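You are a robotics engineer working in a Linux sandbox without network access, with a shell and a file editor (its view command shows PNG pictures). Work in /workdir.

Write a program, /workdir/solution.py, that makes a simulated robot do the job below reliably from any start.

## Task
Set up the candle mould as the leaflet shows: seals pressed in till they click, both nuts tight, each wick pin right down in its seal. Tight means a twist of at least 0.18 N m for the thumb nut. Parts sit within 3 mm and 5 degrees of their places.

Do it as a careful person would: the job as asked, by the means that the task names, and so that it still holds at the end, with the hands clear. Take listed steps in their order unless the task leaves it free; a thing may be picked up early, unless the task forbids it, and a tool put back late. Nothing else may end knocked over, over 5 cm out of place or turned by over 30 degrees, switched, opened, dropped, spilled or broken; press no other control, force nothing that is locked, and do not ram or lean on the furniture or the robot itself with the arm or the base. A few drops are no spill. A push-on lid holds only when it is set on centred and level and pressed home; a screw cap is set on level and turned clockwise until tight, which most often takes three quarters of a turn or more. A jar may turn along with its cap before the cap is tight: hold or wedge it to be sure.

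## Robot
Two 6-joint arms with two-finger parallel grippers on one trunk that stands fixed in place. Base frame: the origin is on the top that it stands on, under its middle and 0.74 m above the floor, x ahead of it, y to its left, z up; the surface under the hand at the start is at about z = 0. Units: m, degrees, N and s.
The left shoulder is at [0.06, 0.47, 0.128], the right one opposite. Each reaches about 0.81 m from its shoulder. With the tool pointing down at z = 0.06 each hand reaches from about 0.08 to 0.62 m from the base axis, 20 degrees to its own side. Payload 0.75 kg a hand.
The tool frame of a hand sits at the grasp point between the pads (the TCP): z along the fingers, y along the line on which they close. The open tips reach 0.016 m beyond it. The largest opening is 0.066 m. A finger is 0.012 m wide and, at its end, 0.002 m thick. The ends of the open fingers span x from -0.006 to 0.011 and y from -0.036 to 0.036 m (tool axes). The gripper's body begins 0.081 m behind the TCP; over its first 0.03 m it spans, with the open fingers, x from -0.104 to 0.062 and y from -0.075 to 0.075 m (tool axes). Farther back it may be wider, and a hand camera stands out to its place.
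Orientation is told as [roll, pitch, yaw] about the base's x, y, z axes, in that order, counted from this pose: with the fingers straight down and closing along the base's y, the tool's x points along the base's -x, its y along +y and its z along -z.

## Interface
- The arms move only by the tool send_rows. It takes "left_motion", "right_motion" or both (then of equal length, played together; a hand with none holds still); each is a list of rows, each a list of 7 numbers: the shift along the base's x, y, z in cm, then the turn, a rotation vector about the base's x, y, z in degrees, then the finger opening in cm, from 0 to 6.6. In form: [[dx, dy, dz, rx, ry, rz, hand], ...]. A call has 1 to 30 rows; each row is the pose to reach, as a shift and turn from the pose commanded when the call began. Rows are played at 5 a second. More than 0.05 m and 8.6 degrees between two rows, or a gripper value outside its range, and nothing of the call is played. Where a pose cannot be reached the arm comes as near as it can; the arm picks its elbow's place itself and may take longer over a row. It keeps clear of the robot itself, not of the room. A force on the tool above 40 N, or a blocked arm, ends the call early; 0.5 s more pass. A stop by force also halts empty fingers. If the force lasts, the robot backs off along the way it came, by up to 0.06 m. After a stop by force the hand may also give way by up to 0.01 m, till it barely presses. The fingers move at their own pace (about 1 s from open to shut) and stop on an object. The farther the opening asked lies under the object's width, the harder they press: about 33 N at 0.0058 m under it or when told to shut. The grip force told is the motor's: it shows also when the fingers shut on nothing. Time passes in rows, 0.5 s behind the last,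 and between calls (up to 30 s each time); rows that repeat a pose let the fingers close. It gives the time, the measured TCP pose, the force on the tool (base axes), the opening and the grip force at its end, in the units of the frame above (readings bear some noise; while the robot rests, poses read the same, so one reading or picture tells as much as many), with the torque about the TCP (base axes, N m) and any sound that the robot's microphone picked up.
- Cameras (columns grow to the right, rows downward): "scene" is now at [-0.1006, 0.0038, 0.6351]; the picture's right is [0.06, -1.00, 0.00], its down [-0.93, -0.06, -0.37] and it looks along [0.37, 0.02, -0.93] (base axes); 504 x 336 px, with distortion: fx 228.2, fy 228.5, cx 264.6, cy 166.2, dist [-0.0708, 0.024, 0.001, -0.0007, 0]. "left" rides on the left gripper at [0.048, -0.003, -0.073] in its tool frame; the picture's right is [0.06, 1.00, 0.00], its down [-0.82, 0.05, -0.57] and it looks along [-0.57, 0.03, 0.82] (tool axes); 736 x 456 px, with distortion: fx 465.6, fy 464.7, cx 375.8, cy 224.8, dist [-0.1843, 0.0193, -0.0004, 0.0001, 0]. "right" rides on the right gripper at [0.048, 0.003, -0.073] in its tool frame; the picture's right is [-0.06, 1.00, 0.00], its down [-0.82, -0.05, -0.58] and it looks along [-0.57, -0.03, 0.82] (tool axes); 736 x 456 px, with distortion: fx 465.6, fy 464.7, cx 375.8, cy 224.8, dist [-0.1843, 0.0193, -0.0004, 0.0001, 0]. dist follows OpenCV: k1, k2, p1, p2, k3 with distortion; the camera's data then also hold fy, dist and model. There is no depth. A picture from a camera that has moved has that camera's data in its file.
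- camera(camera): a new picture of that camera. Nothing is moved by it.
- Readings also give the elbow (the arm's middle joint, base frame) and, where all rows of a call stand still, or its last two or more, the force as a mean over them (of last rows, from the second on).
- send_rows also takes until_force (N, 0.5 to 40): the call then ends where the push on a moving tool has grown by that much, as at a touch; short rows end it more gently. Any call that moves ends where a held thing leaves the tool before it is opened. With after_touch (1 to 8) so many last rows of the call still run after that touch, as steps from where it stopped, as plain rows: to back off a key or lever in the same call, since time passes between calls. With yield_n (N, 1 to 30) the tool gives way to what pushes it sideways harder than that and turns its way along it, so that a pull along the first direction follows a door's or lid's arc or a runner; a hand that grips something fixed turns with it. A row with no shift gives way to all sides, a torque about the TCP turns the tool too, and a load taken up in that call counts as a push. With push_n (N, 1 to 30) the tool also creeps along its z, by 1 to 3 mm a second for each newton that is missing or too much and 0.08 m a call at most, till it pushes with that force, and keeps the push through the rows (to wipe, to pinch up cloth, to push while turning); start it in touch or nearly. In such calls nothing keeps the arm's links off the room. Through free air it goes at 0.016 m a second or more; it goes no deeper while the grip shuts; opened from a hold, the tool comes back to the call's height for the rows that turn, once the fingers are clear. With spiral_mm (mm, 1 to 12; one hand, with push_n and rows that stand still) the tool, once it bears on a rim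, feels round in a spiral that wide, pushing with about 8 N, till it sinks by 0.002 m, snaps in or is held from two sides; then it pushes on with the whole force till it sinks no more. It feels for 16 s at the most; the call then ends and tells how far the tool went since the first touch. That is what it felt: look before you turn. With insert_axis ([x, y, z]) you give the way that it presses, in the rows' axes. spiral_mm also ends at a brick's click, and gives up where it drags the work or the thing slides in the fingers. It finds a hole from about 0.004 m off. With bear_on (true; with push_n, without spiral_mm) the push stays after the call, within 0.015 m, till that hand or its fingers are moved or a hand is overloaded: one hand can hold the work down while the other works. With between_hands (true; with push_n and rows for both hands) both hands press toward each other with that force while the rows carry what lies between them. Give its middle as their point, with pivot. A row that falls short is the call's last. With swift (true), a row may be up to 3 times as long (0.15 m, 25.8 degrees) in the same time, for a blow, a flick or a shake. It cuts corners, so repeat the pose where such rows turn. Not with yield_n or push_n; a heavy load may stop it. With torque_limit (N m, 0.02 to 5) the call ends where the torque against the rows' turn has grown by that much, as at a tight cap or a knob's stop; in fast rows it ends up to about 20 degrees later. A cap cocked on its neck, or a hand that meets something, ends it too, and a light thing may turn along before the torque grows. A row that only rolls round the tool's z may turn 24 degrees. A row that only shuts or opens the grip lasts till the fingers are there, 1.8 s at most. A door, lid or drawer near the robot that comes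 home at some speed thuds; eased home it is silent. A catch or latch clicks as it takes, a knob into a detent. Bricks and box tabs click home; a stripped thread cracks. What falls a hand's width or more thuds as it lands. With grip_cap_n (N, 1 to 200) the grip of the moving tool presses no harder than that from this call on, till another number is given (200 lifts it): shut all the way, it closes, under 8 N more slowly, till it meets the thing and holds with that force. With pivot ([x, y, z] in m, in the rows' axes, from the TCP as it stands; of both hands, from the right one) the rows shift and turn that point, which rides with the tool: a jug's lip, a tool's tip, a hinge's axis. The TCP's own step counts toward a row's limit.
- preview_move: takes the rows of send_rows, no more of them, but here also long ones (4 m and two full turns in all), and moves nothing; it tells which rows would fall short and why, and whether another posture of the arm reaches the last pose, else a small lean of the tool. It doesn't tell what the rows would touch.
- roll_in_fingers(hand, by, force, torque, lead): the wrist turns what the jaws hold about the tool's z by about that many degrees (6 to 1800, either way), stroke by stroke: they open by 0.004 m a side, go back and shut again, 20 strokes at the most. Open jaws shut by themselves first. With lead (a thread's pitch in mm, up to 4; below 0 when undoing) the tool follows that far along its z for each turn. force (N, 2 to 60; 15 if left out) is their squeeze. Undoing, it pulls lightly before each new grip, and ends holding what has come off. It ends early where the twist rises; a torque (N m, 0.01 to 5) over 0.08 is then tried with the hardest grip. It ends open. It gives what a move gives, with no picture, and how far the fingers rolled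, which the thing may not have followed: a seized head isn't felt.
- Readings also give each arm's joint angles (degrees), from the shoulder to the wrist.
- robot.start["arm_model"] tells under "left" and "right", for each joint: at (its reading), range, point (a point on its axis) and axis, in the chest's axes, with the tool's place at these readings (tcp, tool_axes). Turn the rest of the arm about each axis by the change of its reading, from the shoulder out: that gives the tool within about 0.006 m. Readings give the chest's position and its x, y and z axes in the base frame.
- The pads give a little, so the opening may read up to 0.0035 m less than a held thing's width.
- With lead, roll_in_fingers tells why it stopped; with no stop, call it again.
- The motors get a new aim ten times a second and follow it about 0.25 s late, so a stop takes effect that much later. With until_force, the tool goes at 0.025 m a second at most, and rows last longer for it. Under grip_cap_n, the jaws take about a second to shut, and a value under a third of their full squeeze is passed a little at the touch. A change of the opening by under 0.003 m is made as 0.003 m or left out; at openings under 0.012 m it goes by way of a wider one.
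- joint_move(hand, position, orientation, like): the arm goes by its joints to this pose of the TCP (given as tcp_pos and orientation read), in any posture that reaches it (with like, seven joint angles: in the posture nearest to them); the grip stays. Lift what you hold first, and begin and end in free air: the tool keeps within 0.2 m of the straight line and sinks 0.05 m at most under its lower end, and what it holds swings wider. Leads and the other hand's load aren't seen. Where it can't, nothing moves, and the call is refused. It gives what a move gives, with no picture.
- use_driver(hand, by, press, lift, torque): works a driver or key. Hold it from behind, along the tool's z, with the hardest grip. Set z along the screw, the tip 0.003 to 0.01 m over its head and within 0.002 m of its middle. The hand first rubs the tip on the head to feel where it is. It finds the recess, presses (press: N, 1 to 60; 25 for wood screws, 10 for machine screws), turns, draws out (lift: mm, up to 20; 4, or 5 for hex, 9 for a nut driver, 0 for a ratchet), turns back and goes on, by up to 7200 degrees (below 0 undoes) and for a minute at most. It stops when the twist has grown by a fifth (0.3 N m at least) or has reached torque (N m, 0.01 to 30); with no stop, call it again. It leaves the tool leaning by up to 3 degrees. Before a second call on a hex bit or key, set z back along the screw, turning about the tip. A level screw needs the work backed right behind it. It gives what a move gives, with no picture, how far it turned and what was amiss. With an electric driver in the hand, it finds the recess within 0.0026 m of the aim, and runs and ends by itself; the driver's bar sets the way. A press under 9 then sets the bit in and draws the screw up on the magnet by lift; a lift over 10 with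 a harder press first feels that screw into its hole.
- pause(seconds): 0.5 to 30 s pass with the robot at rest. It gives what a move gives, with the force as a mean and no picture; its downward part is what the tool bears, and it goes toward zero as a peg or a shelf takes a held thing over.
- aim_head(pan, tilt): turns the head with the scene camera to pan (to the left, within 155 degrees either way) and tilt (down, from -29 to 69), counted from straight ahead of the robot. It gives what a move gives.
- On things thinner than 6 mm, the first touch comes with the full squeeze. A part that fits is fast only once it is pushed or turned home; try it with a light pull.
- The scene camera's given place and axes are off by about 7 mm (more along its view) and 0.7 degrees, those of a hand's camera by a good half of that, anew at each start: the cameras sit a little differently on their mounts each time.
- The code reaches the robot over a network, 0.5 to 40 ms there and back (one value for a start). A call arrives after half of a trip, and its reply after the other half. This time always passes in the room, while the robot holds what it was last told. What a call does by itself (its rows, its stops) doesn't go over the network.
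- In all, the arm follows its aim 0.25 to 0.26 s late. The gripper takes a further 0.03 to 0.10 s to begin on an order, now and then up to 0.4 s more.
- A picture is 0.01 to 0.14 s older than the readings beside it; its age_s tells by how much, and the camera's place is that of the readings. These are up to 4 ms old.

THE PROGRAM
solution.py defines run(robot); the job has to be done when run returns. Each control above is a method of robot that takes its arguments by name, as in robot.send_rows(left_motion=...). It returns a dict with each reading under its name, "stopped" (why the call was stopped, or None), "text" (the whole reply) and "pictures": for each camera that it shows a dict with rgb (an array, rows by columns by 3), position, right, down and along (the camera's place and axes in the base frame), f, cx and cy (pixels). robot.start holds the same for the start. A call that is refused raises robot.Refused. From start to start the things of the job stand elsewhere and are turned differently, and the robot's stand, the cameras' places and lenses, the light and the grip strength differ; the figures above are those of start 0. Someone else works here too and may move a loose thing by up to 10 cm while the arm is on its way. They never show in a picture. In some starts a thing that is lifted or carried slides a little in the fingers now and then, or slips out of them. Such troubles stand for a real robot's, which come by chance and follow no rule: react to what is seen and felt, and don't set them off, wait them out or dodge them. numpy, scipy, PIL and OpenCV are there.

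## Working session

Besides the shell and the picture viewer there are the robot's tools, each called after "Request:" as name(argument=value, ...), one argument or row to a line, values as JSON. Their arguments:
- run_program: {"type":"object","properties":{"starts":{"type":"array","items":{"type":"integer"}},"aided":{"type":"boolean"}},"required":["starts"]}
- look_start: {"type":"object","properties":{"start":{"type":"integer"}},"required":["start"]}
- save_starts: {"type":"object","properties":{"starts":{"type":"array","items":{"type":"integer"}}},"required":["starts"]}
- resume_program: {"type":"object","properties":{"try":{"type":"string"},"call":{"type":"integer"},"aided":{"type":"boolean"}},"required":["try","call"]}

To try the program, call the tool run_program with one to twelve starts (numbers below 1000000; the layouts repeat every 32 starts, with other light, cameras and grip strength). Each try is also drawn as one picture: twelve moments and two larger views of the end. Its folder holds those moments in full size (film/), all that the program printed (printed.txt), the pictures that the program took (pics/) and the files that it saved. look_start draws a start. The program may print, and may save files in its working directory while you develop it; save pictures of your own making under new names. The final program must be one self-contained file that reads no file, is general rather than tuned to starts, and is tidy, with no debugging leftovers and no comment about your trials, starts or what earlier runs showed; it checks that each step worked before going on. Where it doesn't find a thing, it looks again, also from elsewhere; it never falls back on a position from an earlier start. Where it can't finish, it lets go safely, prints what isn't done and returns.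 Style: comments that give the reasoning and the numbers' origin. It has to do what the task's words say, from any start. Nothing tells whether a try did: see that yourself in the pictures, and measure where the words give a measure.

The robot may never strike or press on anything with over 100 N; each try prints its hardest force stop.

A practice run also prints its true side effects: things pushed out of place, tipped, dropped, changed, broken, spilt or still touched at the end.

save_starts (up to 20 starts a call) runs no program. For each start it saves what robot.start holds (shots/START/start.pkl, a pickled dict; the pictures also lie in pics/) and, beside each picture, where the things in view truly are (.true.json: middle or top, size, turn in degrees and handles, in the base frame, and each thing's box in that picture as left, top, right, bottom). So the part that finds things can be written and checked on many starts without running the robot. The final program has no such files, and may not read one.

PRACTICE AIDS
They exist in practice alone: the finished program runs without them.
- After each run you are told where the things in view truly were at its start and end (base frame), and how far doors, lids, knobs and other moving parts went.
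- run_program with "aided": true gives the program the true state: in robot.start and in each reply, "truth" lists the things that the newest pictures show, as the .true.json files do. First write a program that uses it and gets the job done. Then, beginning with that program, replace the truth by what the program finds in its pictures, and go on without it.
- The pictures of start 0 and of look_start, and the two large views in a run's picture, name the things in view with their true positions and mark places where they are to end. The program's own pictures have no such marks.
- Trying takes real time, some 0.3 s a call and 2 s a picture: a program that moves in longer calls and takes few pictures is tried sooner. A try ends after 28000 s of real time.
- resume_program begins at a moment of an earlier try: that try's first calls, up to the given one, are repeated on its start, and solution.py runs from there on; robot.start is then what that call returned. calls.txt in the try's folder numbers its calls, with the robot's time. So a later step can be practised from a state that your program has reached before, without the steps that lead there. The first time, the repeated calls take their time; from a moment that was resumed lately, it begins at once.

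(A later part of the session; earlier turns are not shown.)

```bash
cd /workdir; cat src/m3_arm.py src/m6_eyes.py
```

```text
# ---------------------------------------------------------------------------
# Moving an arm
# ---------------------------------------------------------------------------

# Joint stiffness in N m per radian, from the torque read against the lag while pressing.
STIFFNESS = np.array([80, 240, 240, 60, 80, 25])
ROLL = np.eye(6)[5]
# The controller passes over changes of aim under about 2 mm and half a degree, so a fine step
# is made in rows of (share of the step, roll in degrees): the roll makes it take note of each.
FINE_STEP = ((0.25, 1.5), (0.5, -1.5), (0.75, 1.5), (1, -1.5), (1, 0), (1, 0))


def dead_band(shoulder, q):
    """How far a joint's aim has to lie from the joint before it moves down (row 0) or up
    (row 1). The band's middle and width grow with the weight on the joint; the factors
    (degrees, degrees per N m) were fitted to slow steps all over the workspace."""
    points, axes, tool = skeleton(shoulder, q)
    masses = [(1, 0.79, (points[1] + 2 * points[2]) / 3),
              (2, 0.73, points[2] + 0.62 * (points[4] - points[2])),
              (4, 0.72, apply(tool, (-0.007, 0, -0.104)))]
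    load = sum((np.arange(6) <= last) * (axes * np.cross(centre - points, (0, 0, -9.81 * mass))).sum(1)
               for last, mass, centre in masses)
    middle = -load * (0, 0.145, 0.135, 0.65, 0.25, 0)
    half = (0.14, 0.19, 0.08, 0.1, 0.16, 0.1) + np.abs(load) * (0, 0.087, 0.09, 0, 0, 0)
    return np.array([middle - half, middle + half]) * DEG


class Arm:
    """All poses and joint angles here are true ones: readings plus the offsets found by
    calibration. Only `aim`, the pose last commanded, is in the controller's terms."""

    def __init__(self, link, hand):
        self.link, self.hand = link, hand
        self.nominal = self.shoulder = pose(p=SHOULDER[hand])
        self.offset = np.zeros(6)
        self.opening = OPEN
        self.aim = None
        self.mount = self.mount_by_fingers = self.mount_information = None
        # The part in the fingers, the grip it was taken with, and the tool's pose in its frame.
        self.load = self.grip = self.grasp = None

    def body(self):
        if self.load:
            return Body(self.grip.width, self.load, self.grasp)
        return Body(max(self.opening, self.read("opening")))

    def read(self, name):
        return self.link.latest[f"{self.hand}_{name}"]

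    def q_read(self):
        R = Rotation.from_euler("xyz", self.read("orientation"), degrees=True).as_matrix()
        return joints_for(self.nominal, pose(R @ FINGERS_DOWN, self.read("tcp_pos")))

    def q(self):
        return self.q_read() + self.offset

    def tool(self, q=None):
        return forward(self.shoulder, self.q() if q is None else q)

    def reach(self, M):
        """Joint angles for a tool pose, or None if they are out of range."""
        q = joints_for(self.shoulder, M)
        return q if q is not None and leeway(self.hand, q - self.offset).min() > 0 else None

    def band(self, q):
        return dead_band(self.shoulder, q)

    def take_charge(self, q=None):
        """Rows count from the commanded pose, which no reading tells. A joint move sets it."""
        q = self.q() if q is None else q
        aim = q - self.offset + self.band(q).mean(0)
        M = forward(self.nominal, aim)
        angles = Rotation.from_matrix(M[:3, :3] @ FINGERS_DOWN).as_euler("xyz", degrees=True)
        self.link.call("joint_move", hand=self.hand, position=M[:3, 3].tolist(),
                       orientation=angles.tolist())
        self.aim = aim

    def rows(self, start, aims):
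        shifts = [gap(forward(self.nominal, start), forward(self.nominal, a)) for a in aims]
        return {f"{self.hand}_motion": [[*(s[:3] * 100).tolist(), *(s[3:] / DEG).tolist(), self.opening * 100]
                                        for s in shifts]}

    def allows(self, q):
        """Asks the controller whether it would let the arm come down to q."""
        start, goal = self.q_read(), q - self.offset
        above = np.r_[goal[0], np.array([-10, 90, 0, 100]) * DEG, goal[5]]
        aims = [*np.linspace(start, above, 6)[1:], *np.linspace(above, goal, 5)[1:]]
        reply = self.link.call("preview_move", **self.rows(start if self.aim is None else self.aim, aims))
        short_rows = reply.get(f"{self.hand} hand would fall short", "").split("(")[0]
        return str(len(aims)) not in short_rows

    def play(self, aims, **options):
        """Sends joint aims as rows. Returns False if the robot did not get through them."""
        if self.aim is None:
            # The last call was cut short, which leaves the command about where the arm is.
            start = self.q_read()
        else:
            start = self.aim
        # send_rows refuses steps over 5 cm or 8.6 degrees (24 for a pure roll); those are split.
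        steps = []
        for a, b in zip([start] + aims, aims):
            d = gap(forward(self.nominal, a), forward(self.nominal, b))
            widest = 23 * DEG if np.allclose(a[:5], b[:5]) else 8 * DEG
            n = int(max(norm(d[:3]) / 0.047, norm(d[3:]) / widest)) + 1
            steps += [a + (b - a) * k / n for k in range(1, n + 1)]
        # Twenty rows turn less than half a circle, so their rotation vectors do not wrap.
        for k in range(0, len(steps), 20):
            reply = self.link.call("send_rows", **self.rows(start, steps[k:k + 20]), **options)
            if reply["stopped"] or any("out of reach" in key for key in reply):
                self.aim = None
                return False
            start = steps[k:k + 20][-1]
        if self.aim is not None:
            self.aim = start
        return True

    def lag(self):
        return self.band(self.q()).mean(0) if self.aim is None else self.aim - self.q_read()

    def aims_for(self, path, push=None):
        """Each joint's aim leads it along the path by the edge of its dead band. push holds a
        joint torque for each row, which is made by aiming beyond."""
        here = self.q()
        lag = np.clip(self.lag(), *self.band(here))
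        heading, aims = np.zeros(6), []
        for k, q in enumerate(path):
            moving = np.abs(q - here) > 0.03 * DEG
            heading = np.where(moving, np.sign(q - here), heading)
            here = np.where(moving, q, here)
            spring = 0 if push is None else push[k] / STIFFNESS
            side = np.where(np.abs(spring) > 0.05 * DEG, np.sign(spring), heading)
            low, high = self.band(q)
            aims.append(q - self.offset + spring + np.where(side > 0, high, np.where(side < 0, low, lag)))
        return aims

    def follow(self, path, push=None, hold=1):
        """Goes through the joint angles in path, one a row."""
        aims = self.aims_for(path, push)
        return self.play(aims + aims[-1:] * hold)

    def move(self, path):
        """follow in free air."""
        if not self.follow(path):
            raise Trouble(f"the {self.hand} arm was stopped")
        if self.aim is None:
            self.take_charge(path[-1])

    def spaced(self, corners, pace=1.0):
        """Rows along a polyline in joint space, easing in and out at each corner. At full pace
        a row is 4 cm or 7 degrees, just within the limits of send_rows."""
        path = []
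        for a, b in zip(corners, corners[1:]):
            s = np.linspace(0, 1, 25)
            poses = [self.tool(a + t * (b - a)) for t in s]
            steps = [gap(m, n) for m, n in zip(poses, poses[1:])]
            cost = np.cumsum([0] + [max(norm(d[:3]) / 0.04, norm(d[3:]) / (7 * DEG), 1e-9) for d in steps]) / pace
            n = int(np.ceil(cost[-1])) + 1
            rate = np.minimum(np.minimum(np.arange(n) + 1, n - np.arange(n)) / 2, 1)
            path += [a + t * (b - a) for t in np.interp(np.cumsum(rate) / rate.sum() * cost[-1], cost, s)]
        return path

    def line(self, goal, step, start=None):
        """Joint angles along the straight way to a tool pose, `step` metres apart."""
        start = self.tool() if start is None else start
        d = gap(start, goal)
        n = int(max(norm(d[:3]) / step, norm(d[3:]) / (5 * DEG))) + 1
        path = [joints_for(self.shoulder, nudged(start, d * k / n)) for k in range(1, n + 1)]
        if any(q is None for q in path):
            raise Trouble(f"out of the {self.hand} arm's reach")
        return path

    def glide(self, goal, step=10 * MM):
        self.move(self.line(goal, step))

    def settle(self, goal, spot, within=0.5 * MM, lever=0.04, tries=3):
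        """Brings a spot, given in the tool frame, to where it is at the goal pose. Height matters
        less, and a turn counts as at the end of the lever. Small steps are made without the
        shoulder, which has the most friction."""
        weight = np.array([1, 1, 0.3, lever, lever, lever])
        for k in range(tries + 1):
            q, now = self.q(), self.tool()
            at = apply(now, spot)
            miss = np.r_[apply(goal, spot) - at, gap(now, goal)[3:]] * weight
            if k == tries or max(norm(miss[:2]), abs(miss[2]), norm(miss[3:])) < within:
                self.link.note("settle", self.hand, k, miss / weight)  # DEV
                return
            J = jacobian(self.shoulder, q, at) * weight[:, None]
            for used in (np.arange(6) != 1, np.ones(6)):
                step = np.linalg.solve((J * used).T @ (J * used) + 1e-5 * np.eye(6), (J * used).T @ miss)
                if norm(miss - J @ step) < 0.7 * within:
                    break
            if self.aim is None:
                self.take_charge()
            # At rest in free air the aim lies within the dead band; a record of it that doesn't is off.
            self.aim = self.q_read() + np.clip(self.lag(), *self.band(q))
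            change = self.aims_for([q + step])[0] - self.aim
            if not self.play([self.aim + share * change + roll * DEG * ROLL for share, roll in FINE_STEP]):
                raise Trouble(f"the {self.hand} arm was stopped")

    def press(self, goal, force, step=2 * MM, hold=2):
        """Goes straight to goal and there builds up a force (a vector, N) by aiming beyond it
        as far as the soft joints yield under that force, so that it has no sideways part."""
        path = self.line(goal, step)
        torque = jacobian(self.shoulder, path[-1])[:3].T @ force
        ramp = int(norm(force) / 4) + 1
        push = [0 * torque] * len(path) + [torque * k / ramp for k in range(1, ramp + 1)]
        return self.follow(path + path[-1:] * ramp, push, hold)

    def roll(self, angle, **options):
        """Turns the last joint alone, clockwise as the hand looks if positive, in calls of less
        than half a circle. The other joints are aimed at the middles of their dead bands, or the
        roll would shake them on. Returns False if the turn was stopped."""
        if self.aim is None:
            self.take_charge()
        start, pieces = np.r_[(self.q_read() + self.band(self.q()).mean(0))[:5], self.aim[5]], int(abs(angle) / (161 * DEG)) + 1
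        first = [start + np.clip(angle, -6 * DEG, 6 * DEG) * ROLL] * bool(abs(angle) > 6 * DEG)
        for piece in range(pieces):
            if not self.play(first * (piece == 0) + [start + angle * (piece + 1) / pieces * ROLL] * 2, **options):
                self.take_charge()
                return False
        return True

    def set_fingers(self, opening, **options):
        self.opening = float(np.clip(opening, 0, OPEN))
        aim = self.q_read() if self.aim is None else self.aim
        self.play([aim] * 2, **options)


class Link:
    """The robot, with the newest readings kept at hand."""

    def __init__(self, robot):
        self.robot, self.latest, self.sounds = robot, robot.start, []
        self.note = getattr(robot, "note", lambda *a: None)  # DEV

    def call(self, name, **arguments):
        try:
            reply = getattr(self.robot, name)(**arguments)
        except self.robot.Refused as refusal:
            raise Trouble(f"{name} was refused: {refusal}") from refusal
        if "left_tcp_pos" in reply:
            self.latest = reply
        if reply.get("heard"):
            self.sounds.append(reply["heard"])
        return reply
# ---------------------------------------------------------------------------
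# Cameras and calibration
# ---------------------------------------------------------------------------

# The hand cameras' usual places on the tool, averaged over many start readings.
MOUNT = {"left": twist(np.array([0.0481, -0.0028, -0.075, -0.4902, -0.4614, 1.4596])),
         "right": twist(np.array([0.0481, 0.0029, -0.075, -0.4691, -0.4979, 1.5744]))}
MOUNT_SIGMA = np.array([2.5 * MM, 2.5 * MM, 4.5 * MM] + [0.3 * DEG] * 3)
# Corners of the +y finger as its own camera sees them (tool frame, y from the pad): from the
# root along the inner edge, across the tip and back along the outer edge.
FINGER_CORNERS = MM * np.array([(-21.3, 5.47, -39.88), (-1.34, -0.02, 15.67), (6.47, -0.03, 15.55),
                                (9.68, 5.08, 9.45), (19.15, 24.86, -37.28)])


def finger_corners(opening):
    return [(FINGER_CORNERS + (0, opening / 2, 0)) * (1, side, 1) for side in (1, -1)]


def finger_edges(opening):
    rows = []
    for c in finger_corners(opening):
        for a, b, t in ((c[1], c[0], np.linspace(0.06, 0.98, 24)), (c[1], c[2], np.linspace(0.15, 0.85, 8)),
                        (c[3], c[4], np.linspace(0.06, 0.98, 24))):
            rows.append(edge_rows(a + t[:, None] * (b - a), b - a, c.mean(0)))
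    return np.vstack(rows)


def hide_fingers(view, tool, opening):
    for c, side in zip(finger_corners(opening), (1, -1)):
        uv = view.project(apply(tool, c))
        # Behind the outer edge the finger's carriage runs on to the picture's border.
        view.block(np.vstack([uv[:-1], uv[-1] + (0, -12), uv[-1] + (900 * side, -100), (uv[0, 0] + 900 * side, 2000),
                              uv[0] + 5 * (uv[0] - uv[1])]), grow=5)


def arm_balls(arm):
    """The arm and its gripper as overlapping balls; the first ten are its foot."""
    points, _, tool = skeleton(arm.shoulder, arm.q())
    chain = [(points[0] * (1, 1, 0.1), 0.1), (points[0], 0.06), (points[2], 0.06), (points[4], 0.045),
             (apply(tool, (-0.015, 0, -0.1)), 0.095), (tool[:3, 3], 0.04)]
    return np.vstack([np.linspace(np.r_[a, r], np.r_[b, s], 10) for (a, r), (b, s) in zip(chain, chain[1:])])


POLE = np.linspace((-0.01, 0, 0.01, 0.04), (-0.09, 0, 0.55, 0.025), 25)


class Sighting:
    """The base as fitted in one picture of a hand camera."""

    def __init__(self, arm, q_read, in_camera, fit):
        self.arm, self.q_read, self.in_camera, self.support = arm, q_read, in_camera, fit.support
        # What the model of the arm leaves unexplained is about 0.3 mm and 0.06 degrees.
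        jitter = np.diag([0.3 * MM] * 3 + [0.06 * DEG] * 3) ** 2
        self.information = np.linalg.inv(np.linalg.inv(fit.information + np.eye(6)) + jitter)
        self.misfit = 0.0


def carry_twist(M):
    """Turns a small twist in the frame M into one in the outer frame."""
    R = M[:3, :3]
    return np.block([[R, np.cross(M[:3, 3], R.T).T], [0 * R, R]])


def calibrate(arms, sightings, base):
    """The hands lie off their readings as if each joint had a fixed offset and each shoulder
    sat a little askew. Finds these errors and the cameras' mounts so that all sightings show
    the base in one place, level on the top, and returns that place. The spreads of the errors
    are those seen over many calibrations."""
    offset_prior = np.diag((np.array([1, 0.5, 0.5, 2.5, 1.5, 2.5]) * DEG) ** -2)
    shoulder_prior = np.diag(np.array([5 * MM, 4 * MM, 3 * MM, 0.35 * DEG, 0.3 * DEG, 1e-5]) ** -2)
    base_prior = np.diag(np.array([0.1, 0.1, 0.2 * MM, 0.02 * DEG, 0.02 * DEG, 1]) ** -2)
    for _ in range(8):
        priors = [(base_prior, untwist(inverse(upright(*base[:2, 3], yaw_of(base))) @ base))]
        for arm in arms:
            priors += [(offset_prior, arm.offset), (shoulder_prior, untwist(inverse(arm.nominal) @ arm.shoulder)),
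                       (arm.mount_information, untwist(inverse(arm.mount_by_fingers) @ arm.mount))]
        H, g = block_diag(*[W for W, _ in priors]), np.concatenate([W @ x for W, x in priors])
        for s in sightings:
            arm, q = s.arm, s.q_read + s.arm.offset
            camera = inverse(base) @ arm.tool(q) @ arm.mount
            miss = untwist(camera @ s.in_camera)
            J, first = np.zeros((6, len(g))), 6 + 18 * arms.index(arm)
            J[:, :6] = -np.eye(6)
            J[:, first:first + 18] = np.hstack([jacobian(inverse(base) @ arm.shoulder, q, np.zeros(3)),
                                                carry_twist(inverse(base) @ arm.shoulder), carry_twist(camera)])
            s.misfit = np.sqrt(miss @ s.information @ miss / 6)
            weighted = J.T @ s.information / (1 + (s.misfit / 2) ** 2)
            H, g = H + weighted @ J, g + weighted @ miss
        step = -np.linalg.solve(H, g).reshape(-1, 6)
        base = base @ twist(step[0])
        for arm, (joints, shoulder, mount) in zip(arms, step[1:].reshape(-1, 3, 6)):
            arm.offset = arm.offset + joints
            arm.shoulder, arm.mount = arm.shoulder @ twist(shoulder), arm.mount @ twist(mount)
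    return base


def fit_mount(arm, pictures):
    """Places a hand camera by the open fingers in its pictures."""
    tries = []
    for picture, opening in pictures:
        view = View(picture, MOUNT[arm.hand])
        rows = finger_edges(opening)
        tries.append(Fit(view, [("dark", rows[view.shows(rows[:, :3])])], view.pose, MOUNT_SIGMA,
                         (8 * MM, 8 * MM, 14 * MM, 0, 0, 0)))
    best = max(tries, key=lambda fit: fit.support)
    good = best.support > 0.5
    # The fingers moving one way in the camera's frame is the camera moving the other.
    arm.mount = arm.mount_by_fingers = MOUNT[arm.hand] @ inverse(twist(best.x * good))
    arm.mount_information = best.information * good + np.diag(MOUNT_SIGMA ** -2)
    return best
```

```bash
cd /workdir; cat src/m7_search.py src/m8_bench.py
```

```text
# ---------------------------------------------------------------------------
# Finding things on the table
# ---------------------------------------------------------------------------

CELL = 2.5 * MM
TABLE = np.stack(np.meshgrid(np.arange(-0.12, 0.72, CELL), np.arange(-0.66, 0.66, CELL), [0.0],
                             indexing="ij"), -1)[:, :, 0]
# The cue that a thing fills its footprint with, and the height at which it does.
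MARK = {"base": ("green", 16 * MM), "leaflet": ("white", 0), "seal": ("red", 15 * MM),
        "tube": ("dark", 75 * MM), "pan": ("blue", 12 * MM), "bridge": ("yellow", 10 * MM),
        "nut": ("yellow", 12 * MM), "pin": ("dark", 127 * MM)}
# How things stand, where it isn't flat on the table: the pins in their block, the leaflet leaning.
STANCE = {"pin": pose(p=(0, 0, 5 * MM)), "leaflet": pose(about_x(-30 * DEG))}


def plan_view(views, cue, height, screens):
    """A cue from 0 to 1 on a level plane, averaged over the views; and how well each cell is seen."""
    total, weight = np.zeros((2, *TABLE.shape[:2]), np.float32)
    for view in views:
        P = TABLE + height * UP
        seen = np.float32(view.shows(P.reshape(-1, 3), screens).reshape(P.shape[:2]))
        value = view.sample(view.cues[cue], view.project(P)) / 255
        if cue == "dark":
            # Exposure differs from picture to picture, so darkness counts against the surroundings.
            around = cv2.blur(value * seen, (31, 31)) / (cv2.blur(seen, (31, 31)) + 1e-3)
            value = np.clip((value - around) / 0.12, 0, 1)
        seen *= view.sharpness(P)
        total, weight = total + seen * value, weight + seen
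    return total / (weight + 1e-6), weight


def candidates(part, stance, marks, seen, area, count):
    """The poses at which the part's footprint is best filled and its surroundings empty."""
    solid = part.solids[-1 if part.kind == "pin" else 0]
    shape, yaws = apply(stance, solid.corners()), np.arange(-180, 0, 4) * DEG
    if part.kind == "leaflet":
        # Only its lower margin lies on the table, and it faces the robot.
        shape, yaws = Box((-210, 210), (0, 20), (0, 0)).corners(), np.arange(-125, -54, 3) * DEG
    half = int(np.linalg.norm(shape[:, :2], axis=1).max() / CELL) + 5
    marks = np.where(seen > 0, marks, 0.2).astype(np.float32)
    best, best_yaw = np.full(marks.shape, -1.0), np.zeros(marks.shape)
    for yaw in [0] if part.round and tilt_of(stance) < 0.1 else yaws:
        inside = np.zeros((2 * half + 1,) * 2, np.float32)
        cells = (shape @ about_z(yaw).T)[:, 1::-1] / CELL + half
        cv2.fillConvexPoly(inside, cv2.convexHull(np.int32(cells * 16)), 1, shift=4)
        band = cv2.dilate(inside, cv2.getStructuringElement(cv2.MORPH_ELLIPSE, (7, 7))) - inside
        match = cv2.filter2D(marks, -1, inside / inside.sum() - band / band.sum())
        best, best_yaw = np.maximum(best, match), np.where(match > best, yaw, best_yaw)
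    found, best = [], best * area
    for _ in range(count):
        i, j = np.unravel_index(best.argmax(), best.shape)
        if best[i, j] > 0.12:
            found.append(upright(*TABLE[i, j, :2], best_yaw[i, j]))
        cv2.circle(best, (int(j), int(i)), min(half, 14), -1, -1)
    return found


def appraise(part, at, views, others):
    """Slides the part over the table, from `at` to where the four best views show it. Returns how
    well they bear it out (0 to 1), how much they count together, and the pose."""
    trial = copy.copy(part)
    trial.pose, others = at, [p for p in others if p is not part]
    looks = []
    for view in views:
        if view.shows(apply(at, part.corners)).any():
            edges, share = edges_in(view, [trial], others)
            looks += [(share ** 2 * float(view.sharpness(trial.middle())), view, edges)] * (share > 0.3)
    if not looks:
        return 0.0, 0.0, at
    looks = sorted(looks, key=lambda look: -look[0])[:4]
    frame = upright(*trial.middle()[:2], yaw_of(at))
    turning = 0.0 if part.round and tilt_of(at) < 0.1 else 3 * DEG
    fits = []
    for _, view, edges in looks:
        spread = np.array([view.slack, view.slack, 0, 0, 0, turning])
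        fits.append(Fit(view, edges, frame, spread + 1e-5, spread))
    weight, support = np.array([look[0] for look in looks]), np.array([fit.support for fit in fits])
    x = np.average([fit.x for fit in fits], axis=0, weights=weight * support ** 4 + 1e-9)
    return weight @ support / (weight.sum() + 0.01), weight.sum(), frame @ twist(x) @ inverse(frame) @ at


def overlap(a, b):
    """Whether two parts would stand in each other."""
    def pierces(p, q):
        P = apply(inverse(q.pose) @ p.pose, p.balls[:, :3])
        return any(solid.contains(P, -1.5 * MM).any() for solid in q.solids)
    return norm(a.middle() - b.middle()) < 10 * MM or pierces(a, b) or pierces(b, a)


def footprints(parts):
    """The cells of the table on which the parts stand."""
    P, taken = TABLE.reshape(-1, 3) + 6 * MM * UP, np.zeros(TABLE.shape[:2], bool)
    for part in parts:
        taken |= part.solids[0].contains(apply(inverse(part.pose), P), 6 * MM).reshape(taken.shape)
    return taken


def search(wanted, views, known, area, proof, effort=1):
    """Gives the wanted parts, all of one kind, the poses within `area` that the views bear out
    best. A find needs views that count `proof` together; effort multiplies the places that are
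    tried. Parts that aren't found keep the pose None; likely places that want a closer look
    are returned."""
    kind = wanted[0].kind
    stance, screens = STANCE.get(kind, np.eye(4)), [p for p in known if p.kind == "leaflet"]
    marks, seen = plan_view(views, *MARK[kind], screens)
    offers, hints, known = [], [], list(known)
    area = area & ~footprints(known)
    for part in {part.size: part for part in wanted}.values():
        for spot in candidates(part, stance, marks, seen, area, effort * {"tube": 10, "pin": 14, "nut": 8}.get(kind, 4)):
            # Pan and bridge look alike from either end but for their holes. The base is laid
            # out, and the leaflet faces the robot, with x to the robot's right.
            for flip in (0, np.pi) if kind in ("pan", "bridge") else (0,):
                offers.append((*appraise(part, spot @ pose(about_z(flip)) @ stance, views, known), part.size))
    for support, weight, at, size in sorted(offers, key=lambda offer: -offer[0]):
        part = next((p for p in wanted if p.size == size and p.pose is None), None)
        trial = copy.copy(wanted[0] if part is None else part)
        trial.pose = at
        free = not any(overlap(trial, other) for other in known)
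        NOTE("offer", kind, size, support, weight, at, free)  # DEV
        if part is not None and free and support > (0.4 + 0.25 * proof if weight > proof else 0.3):
            if weight > proof:
                part.pose = at
                known.append(part)
            else:
                hints.append(trial.middle())
    return hints
# ---------------------------------------------------------------------------
# Knowing the table
# ---------------------------------------------------------------------------

# A true fit has a support of 0.6 to 0.9, a chance one about 0.3.
BORNE_OUT = 0.45
# The kinds in the order in which they are searched for: the plainest first.
KINDS = ("pan", "bridge", "seal", "pin", "tube", "nut")


def sizes(*values):
    """Three lengths in millimetres and three angles in degrees, as a twist."""
    return np.array(values) * ([MM] * 3 + [DEG] * 3)


def fit_parts(view, parts, others, frame, sigma, spread, reaches=(6, 4, 3, 2)):
    """Fits parts as one body, leaving their poses as they are. A coarse search may lock onto
    the wrong one of two parallel edges, so the parts are also tried where they are expected."""
    edges = edges_in(view, parts, others)[0]
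    fits = [Fit(view, edges, frame, sigma + 1e-6, spread * share, reaches) for share in (1, 0.15)[:1 + spread.any()]]
    return max(fits, key=lambda fit: fit.support)


class Bench:
    """The robot, and what it knows of the things on the table."""

    def __init__(self, robot):
        self.link = Link(robot)
        self.arms = [Arm(self.link, hand) for hand in SHOULDER]
        self.base, self.leaflet, self.block = Part("base"), Part("leaflet"), Part("block")
        self.kit = [Part(kind, size) for kind in ("seal", "tube") for size in range(3)]
        self.kit += [Part(kind) for kind in ("pan", "bridge", "nut", "nut", "pin", "pin", "pin")]
        self.head_mount, self.neighbours, self.area = np.eye(4), [], None

    def standing(self, *but):
        return [p for p in [self.base, self.leaflet, self.block] + self.kit
                if p.pose is not None and not p.held and p not in but]

    def mould(self, *but):
        return [p for p in self.standing(*but) if p is self.base or p.placed]

    def room(self, *but, beside=None):
        """A part that has not been found may stand anywhere."""
        floor = max([p.height + 5 * MM for p in self.kit if p.pose is None], default=0)
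        other = [arm_balls(arm) for arm in self.arms if beside and arm is not beside]
        return Room(self.standing(*but), self.neighbours + other, floor)

    # ----- getting about

    def drive(self, arm, goal):
        """Straight up out of a tight place, across, and straight down to the joint angles."""
        room, body = self.room(beside=arm), arm.body()
        out, down = room.way_up(arm, arm.q(), body), room.way_up(arm, goal, body)[::-1]
        # At half the pace the arm strays half as far.
        for pace in (1, 0.5):
            corners = room.route(arm, out[-1], down[0], body, MARGIN * pace)
            if corners:
                return arm.move(out[1:] + arm.spaced(corners, pace) + down[1:])
        raise Trouble(f"the {arm.hand} arm has no clear way")

    def park(self, arm):
        """Straight ahead of its shoulder the arm is clear of the other and of the head's view."""
        q = arm.reach(pose(FINGERS_DOWN, (0.3, SHOULDER[arm.hand][1], 0.32)))
        if np.abs(arm.q() - q).max() > 10 * DEG:
            self.drive(arm, q)

    def make_way_for(self, arm):
        for other in self.arms:
            if other is not arm:
                self.park(other)

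    def go(self, arm, goal):
        self.make_way_for(arm)
        self.drive(arm, goal)

    # ----- looking

    def picture(self, camera):
        return self.link.call("camera", camera=camera)["pictures"][camera]

    def look(self, arm):
        view = View(self.picture(arm.hand), arm.tool() @ arm.mount)
        view.block_balls(np.vstack([POLE] + [arm_balls(a)[:10 if a is arm else None] for a in self.arms]))
        hide_fingers(view, arm.tool(), arm.read("opening"))
        view.arm, view.q_read = arm, arm.q_read()
        NOTE("view", arm.hand, view.pose, arm.tool())  # DEV
        return view

    def overview(self):
        picture = self.picture("scene")
        axes = Rotation.from_matrix(np.array([picture[name] for name in ("right", "down", "along")]).T)
        view = View(picture, pose(axes.as_matrix(), picture["position"]) @ self.head_mount, 7 * MM)
        view.block_balls(np.vstack([POLE] + [arm_balls(arm) for arm in self.arms]))
        NOTE("view", "scene", view.pose, None)  # DEV
        return view

    def vantages(self, arm, target, distance, leans):
        """(joint angles, lean, camera place) from which the arm's camera sees the target a little
        above the middle of its picture, clear of the fingers."""
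        room, found = self.room(), []
        ease = np.array([4, 5, 15, 30, 10, 8]) * DEG
        for azimuth, lean in itertools.product(range(0, 360, 20), leans):
            R = leaning(azimuth * DEG, lean * DEG)
            tool = pose(R, target - apply(pose(R) @ arm.mount, distance * np.array([0, -0.15, 1])))
            q, eye = arm.reach(tool), apply(tool, arm.mount[:3, 3])
            if (q is not None and (leeway(arm.hand, q) > ease).all() and room.clearance(arm, q, Body(OPEN)) > 0.025
                    and not hidden(target[None], eye, [self.leaflet]).any()):
                found.append((q, lean, eye))
        return found

    def look_at(self, target, distance, leans, dislike=lambda lean, eye: 0):
        """Takes an empty hand to the vantage that is least disliked and least far to go."""
        options = [(dislike(lean, eye) + 0.3 * norm(q - arm.q()), arm, q)
                   for arm in self.arms if not arm.load for q, lean, eye in self.vantages(arm, target, distance, leans)]
        if not options:
            return None
        _, arm, q = min(options, key=lambda option: option[0])
        arm.opening = OPEN
        self.go(arm, q)
        return self.look(arm)

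    # ----- the first survey

    def find_from_head(self, part):
        """For the big things. The head is turned only if they don't show."""
        for arm in self.arms:
            self.park(arm)
        for pan, tilt in ((0, 58), (15, 50), (-15, 50), (0, 66)):
            self.link.call("aim_head", pan=pan, tilt=tilt)
            view, trial = self.overview(), Part(part.kind)
            view.slack = 12 * MM
            search([trial], [view], [], np.abs(TABLE[..., 1]) < 0.4, 0)
            if trial.pose is not None:
                return trial.pose
        raise Trouble(f"the {part.name} is not to be seen")

    def calibration_poses(self, arm):
        """Vantages on the base, each chosen to tell most about the errors that those before it
        leave open (the joints' offsets and the base's place)."""
        target = apply(self.base.pose, (0, 0, 0.03))
        options = [q for distance in (0.24, 0.3) for q, _, _ in self.vantages(arm, target, distance, range(-60, 21, 15))]
        noise = sizes(0.5, 0.5, 0.5, 0.15, 0.15, 0.15)[:, None]
        rows = [np.c_[jacobian(arm.shoulder, q, target), np.eye(6)[:, [0, 1, 5]]] / noise for q in options]
        known = np.diag(np.array([2 * DEG] * 6 + [0.01, 0.01, 2 * DEG]) ** -2)
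        while options:
            k = int(np.argmax([np.linalg.slogdet(known + J.T @ J)[1] for J in rows]))
            known = known + rows[k].T @ rows.pop(k)
            yield options.pop(k)

    def calibrate_on(self, views):
        """Fits the base in each view, first from afar (the hands may be 4 cm and 12 degrees off
        their readings), then closely. Returns the sightings that agree."""
        passes = ([(sizes(40, 40, 0, 0, 0, 12), (16, 12, 9)), (np.zeros(6), (12, 8, 6, 4))],
                  [(sizes(8, 8, 0, 0, 0, 2), (9, 6, 4, 3))], [(np.zeros(6), (4, 3, 2, 2))])
        for stages in passes:
            sightings = []
            for view in views:
                seen = copy.copy(self.base)
                for spread, reaches in stages:
                    fit = fit_parts(view, [seen], [], seen.pose, sizes(20, 20, 20, 3, 3, 3), spread, reaches)
                    seen.pose = fit.motion @ seen.pose
                if fit.count > 60:
                    sightings.append(Sighting(view.arm, view.q_read, inverse(view.pose) @ seen.pose, fit))
            self.base.pose = calibrate(self.arms, sightings, self.base.pose)
            for view in views:
                view.pose = view.arm.tool(view.q_read + view.arm.offset) @ view.arm.mount
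        NOTE("calibration", [(s.arm.hand, s.misfit, s.support) for s in sightings], [(a.offset, a.shoulder, a.mount) for a in self.arms], self.base.pose)  # DEV
        return [s for s in sightings if s.misfit < 2.5 and s.support > BORNE_OUT]

    def calibrate_arms(self):
        """Five good views an arm put the hands within about 0.5 mm and 0.15 degrees."""
        views, agreeing, poses = [], [], {arm: self.calibration_poses(arm) for arm in self.arms}
        for _ in range(4):
            lacking = {arm: 5 - sum(s.arm is arm for s in agreeing) for arm in self.arms}
            if max(lacking.values()) <= 0:
                return views
            for arm in self.arms:
                for q in itertools.islice(poses[arm], max(lacking[arm], 0)):
                    self.go(arm, q)
                    views.append(self.look(arm))
            agreeing = self.calibrate_on(views)
        if min(sum(s.arm is arm for s in agreeing) for arm in self.arms) < 4:
            raise Trouble("the views of the base do not agree")
        return views

    def survey(self):
        start = self.link.latest
        for arm in self.arms:
            arm.take_charge()
        for arm in self.arms:
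            self.park(arm)
            fit_mount(arm, [(start["pictures"][arm.hand], start[f"{arm.hand}_opening"]),
                            (self.picture(arm.hand), arm.read("opening"))])
        self.leaflet.pose = self.find_from_head(self.leaflet)
        self.base.pose = self.find_from_head(self.base)
        # The kit is laid out within half a metre of the base. Beyond that, on the right, stands
        # other work, which is kept clear of as a block 11 cm high.
        x, y = self.base.pose[:2, 3]
        self.area = (np.abs(TABLE[..., 0] - x) < 0.36) & (np.abs(TABLE[..., 1] - y) < 0.53)
        for foot in SHOULDER.values():
            self.area &= np.linalg.norm(TABLE[..., :2] - foot[:2], axis=2) > 0.11
        self.area &= np.linalg.norm(TABLE - (-0.02, 0, 0), axis=2) > 0.06
        self.neighbours = [Box((-200, 300), (-800, -515), (0, 110)).balls(0.02) + (x, y, 0, 0)]
        views = self.calibrate_arms()

        # The base, now well known, shows how the head's camera sits on its mount.
        for arm in self.arms:
            self.park(arm)
        view = self.overview()
        fit = fit_parts(view, [self.base], [], view.pose, sizes(7, 7, 12, 0.7, 0.7, 0.7), sizes(25, 25, 0, 0, 0, 0))
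        if fit.support > BORNE_OUT:
            self.head_mount = inverse(twist(fit.x))
            view.pose = view.pose @ self.head_mount
            self.leaflet.pose = appraise(self.leaflet, self.leaflet.pose, [view], [])[2]
        self.find(self.kit, views + [view], self.area)

        # The pins' block is the colour of the table; it lies under them.
        pins = np.array([p.pose[:2, 3] for p in self.kit if p.kind == "pin"])
        along = np.linalg.svd(pins - pins.mean(0))[2][0]
        self.block.pose = upright(*pins.mean(0), np.arctan2(along[1], along[0]))

    # ----- finding things

    def blind_spot(self, views, area, visited):
        """The middle of the largest part of the area that no view shows well."""
        behind = apply(inverse(self.leaflet.pose), TABLE)
        area = area & ((behind[..., 1] < -0.02) | (np.abs(behind[..., 0]) > 0.22))
        for foot in (*SHOULDER.values(), (-0.12, 0)):
            area = area & (np.linalg.norm(TABLE[..., :2] - foot[:2], axis=2) > 0.13)
        lack = cv2.blur(area * np.exp(-2 * plan_view(views, "red", 0.04, [self.leaflet])[1]), (61, 61)) * area
        for spot in visited:
            lack *= np.linalg.norm(TABLE - spot * (1, 1, 0), axis=2) > 0.1
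        return TABLE[np.unravel_index(lack.argmax(), lack.shape)] + 0.04 * UP

    def find(self, parts, views, area):
        """Searches the views, and looks at likely and ill-seen places till the parts are found."""
        visited = []
        while True:
            hints = []
            for kind in KINDS:
                wanted = [p for p in parts if p.kind == kind and p.pose is None]
                if wanted:
                    hints += search(wanted, views, self.standing(*[self.block] * (kind == "pin")), area, 0.5, 1 + len(visited))
            missing = [p.name for p in parts if p.pose is None]
            NOTE("find", missing, hints, [(p.name, p.pose) for p in self.standing()])  # DEV
            if not missing:
                return
            if len(visited) == 14:
                raise Lost(f"not found: {', '.join(missing)}")
            hints = [h for h in hints if all(norm(h - spot) > 0.04 for spot in visited)]
            visited.append(hints[0] if hints else self.blind_spot(views, area, visited))
            # At a lean of -35 degrees the camera looks straight down.
            view = self.look_at(visited[-1], 0.36, range(-55, 6, 10), lambda lean, eye: abs(lean + 30) / 15)
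            views = views + [view] * (view is not None)

    def find_again(self, part):
        """Only new pictures count for a thing that has been moved or dropped."""
        last, part.pose = (self.base if part.pose is None else part).middle(), None
        for arm in self.arms:
            self.park(arm)
        views = [self.overview(), self.look_at(last * (1, 1, 0), 0.36, range(-55, 6, 10), lambda lean, eye: abs(lean + 30) / 15)]
        near = np.linalg.norm(TABLE[..., :2] - last[:2], axis=2) < 0.15
        self.find([part], [view for view in views if view], self.area | near)

    def shift_mould(self, motion):
        for part in self.mould():
            part.pose = motion @ part.pose

    def view_mould(self, but=None, apart_from=None):
        """Looks at the mould from 0.26 m, broadside and at a slant if it can, and brings its place up
        to date; a part in doubt is left out of that if the rest shows well enough. Returns the
        view and how it shows the mould displaced, or None if it doesn't show it there."""
        def dislike(lean, eye):
            side = apply(inverse(self.base.pose), eye)
            again = 0 if apart_from is None else 3 * (norm(eye - apart_from.pose[:3, 3]) < 0.1)
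            return ((lean - 5) / 18) ** 2 + 1.5 * abs(side[0]) / norm(side[:2]) + again

        height = max(p.pose[2, 3] + p.height * (p is not self.base) for p in self.mould())
        view = self.look_at(apply(self.base.pose, (0, 0, height / 2)), 0.26 + height / 3, range(-25, 26, 10), dislike)
        if view is None:
            raise Trouble("no hand can look at the mould")
        for parts in (self.mould(but), self.mould()):
            fit = fit_parts(view, parts, self.standing(), self.base.pose, sizes(5, 5, 1, 0.1, 0.1, 3), sizes(10, 10, 0, 0, 0, 4))
            NOTE("mould", fit.x, fit.support, fit.count)  # DEV
            if fit.support > BORNE_OUT:
                break
        else:
            return view, None
        # A shift under a millimetre is more likely the arm's error than the mould's.
        share = 1 if norm(fit.x[:2]) + 0.1 * abs(fit.x[5]) > 1.2 * MM else 0.3
        moved = self.base.pose @ twist(share * fit.x * (1, 1, 0, 0, 0, 1)) @ inverse(self.base.pose)
        self.shift_mould(moved)
        return view, fit.motion @ inverse(moved)

    def find_mould(self):
        found = self.find_from_head(self.base)
        self.shift_mould(found @ inverse(self.base.pose))
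        if self.view_mould()[1] is None:
            raise Trouble("the mould is not where the head's camera showed it")
```

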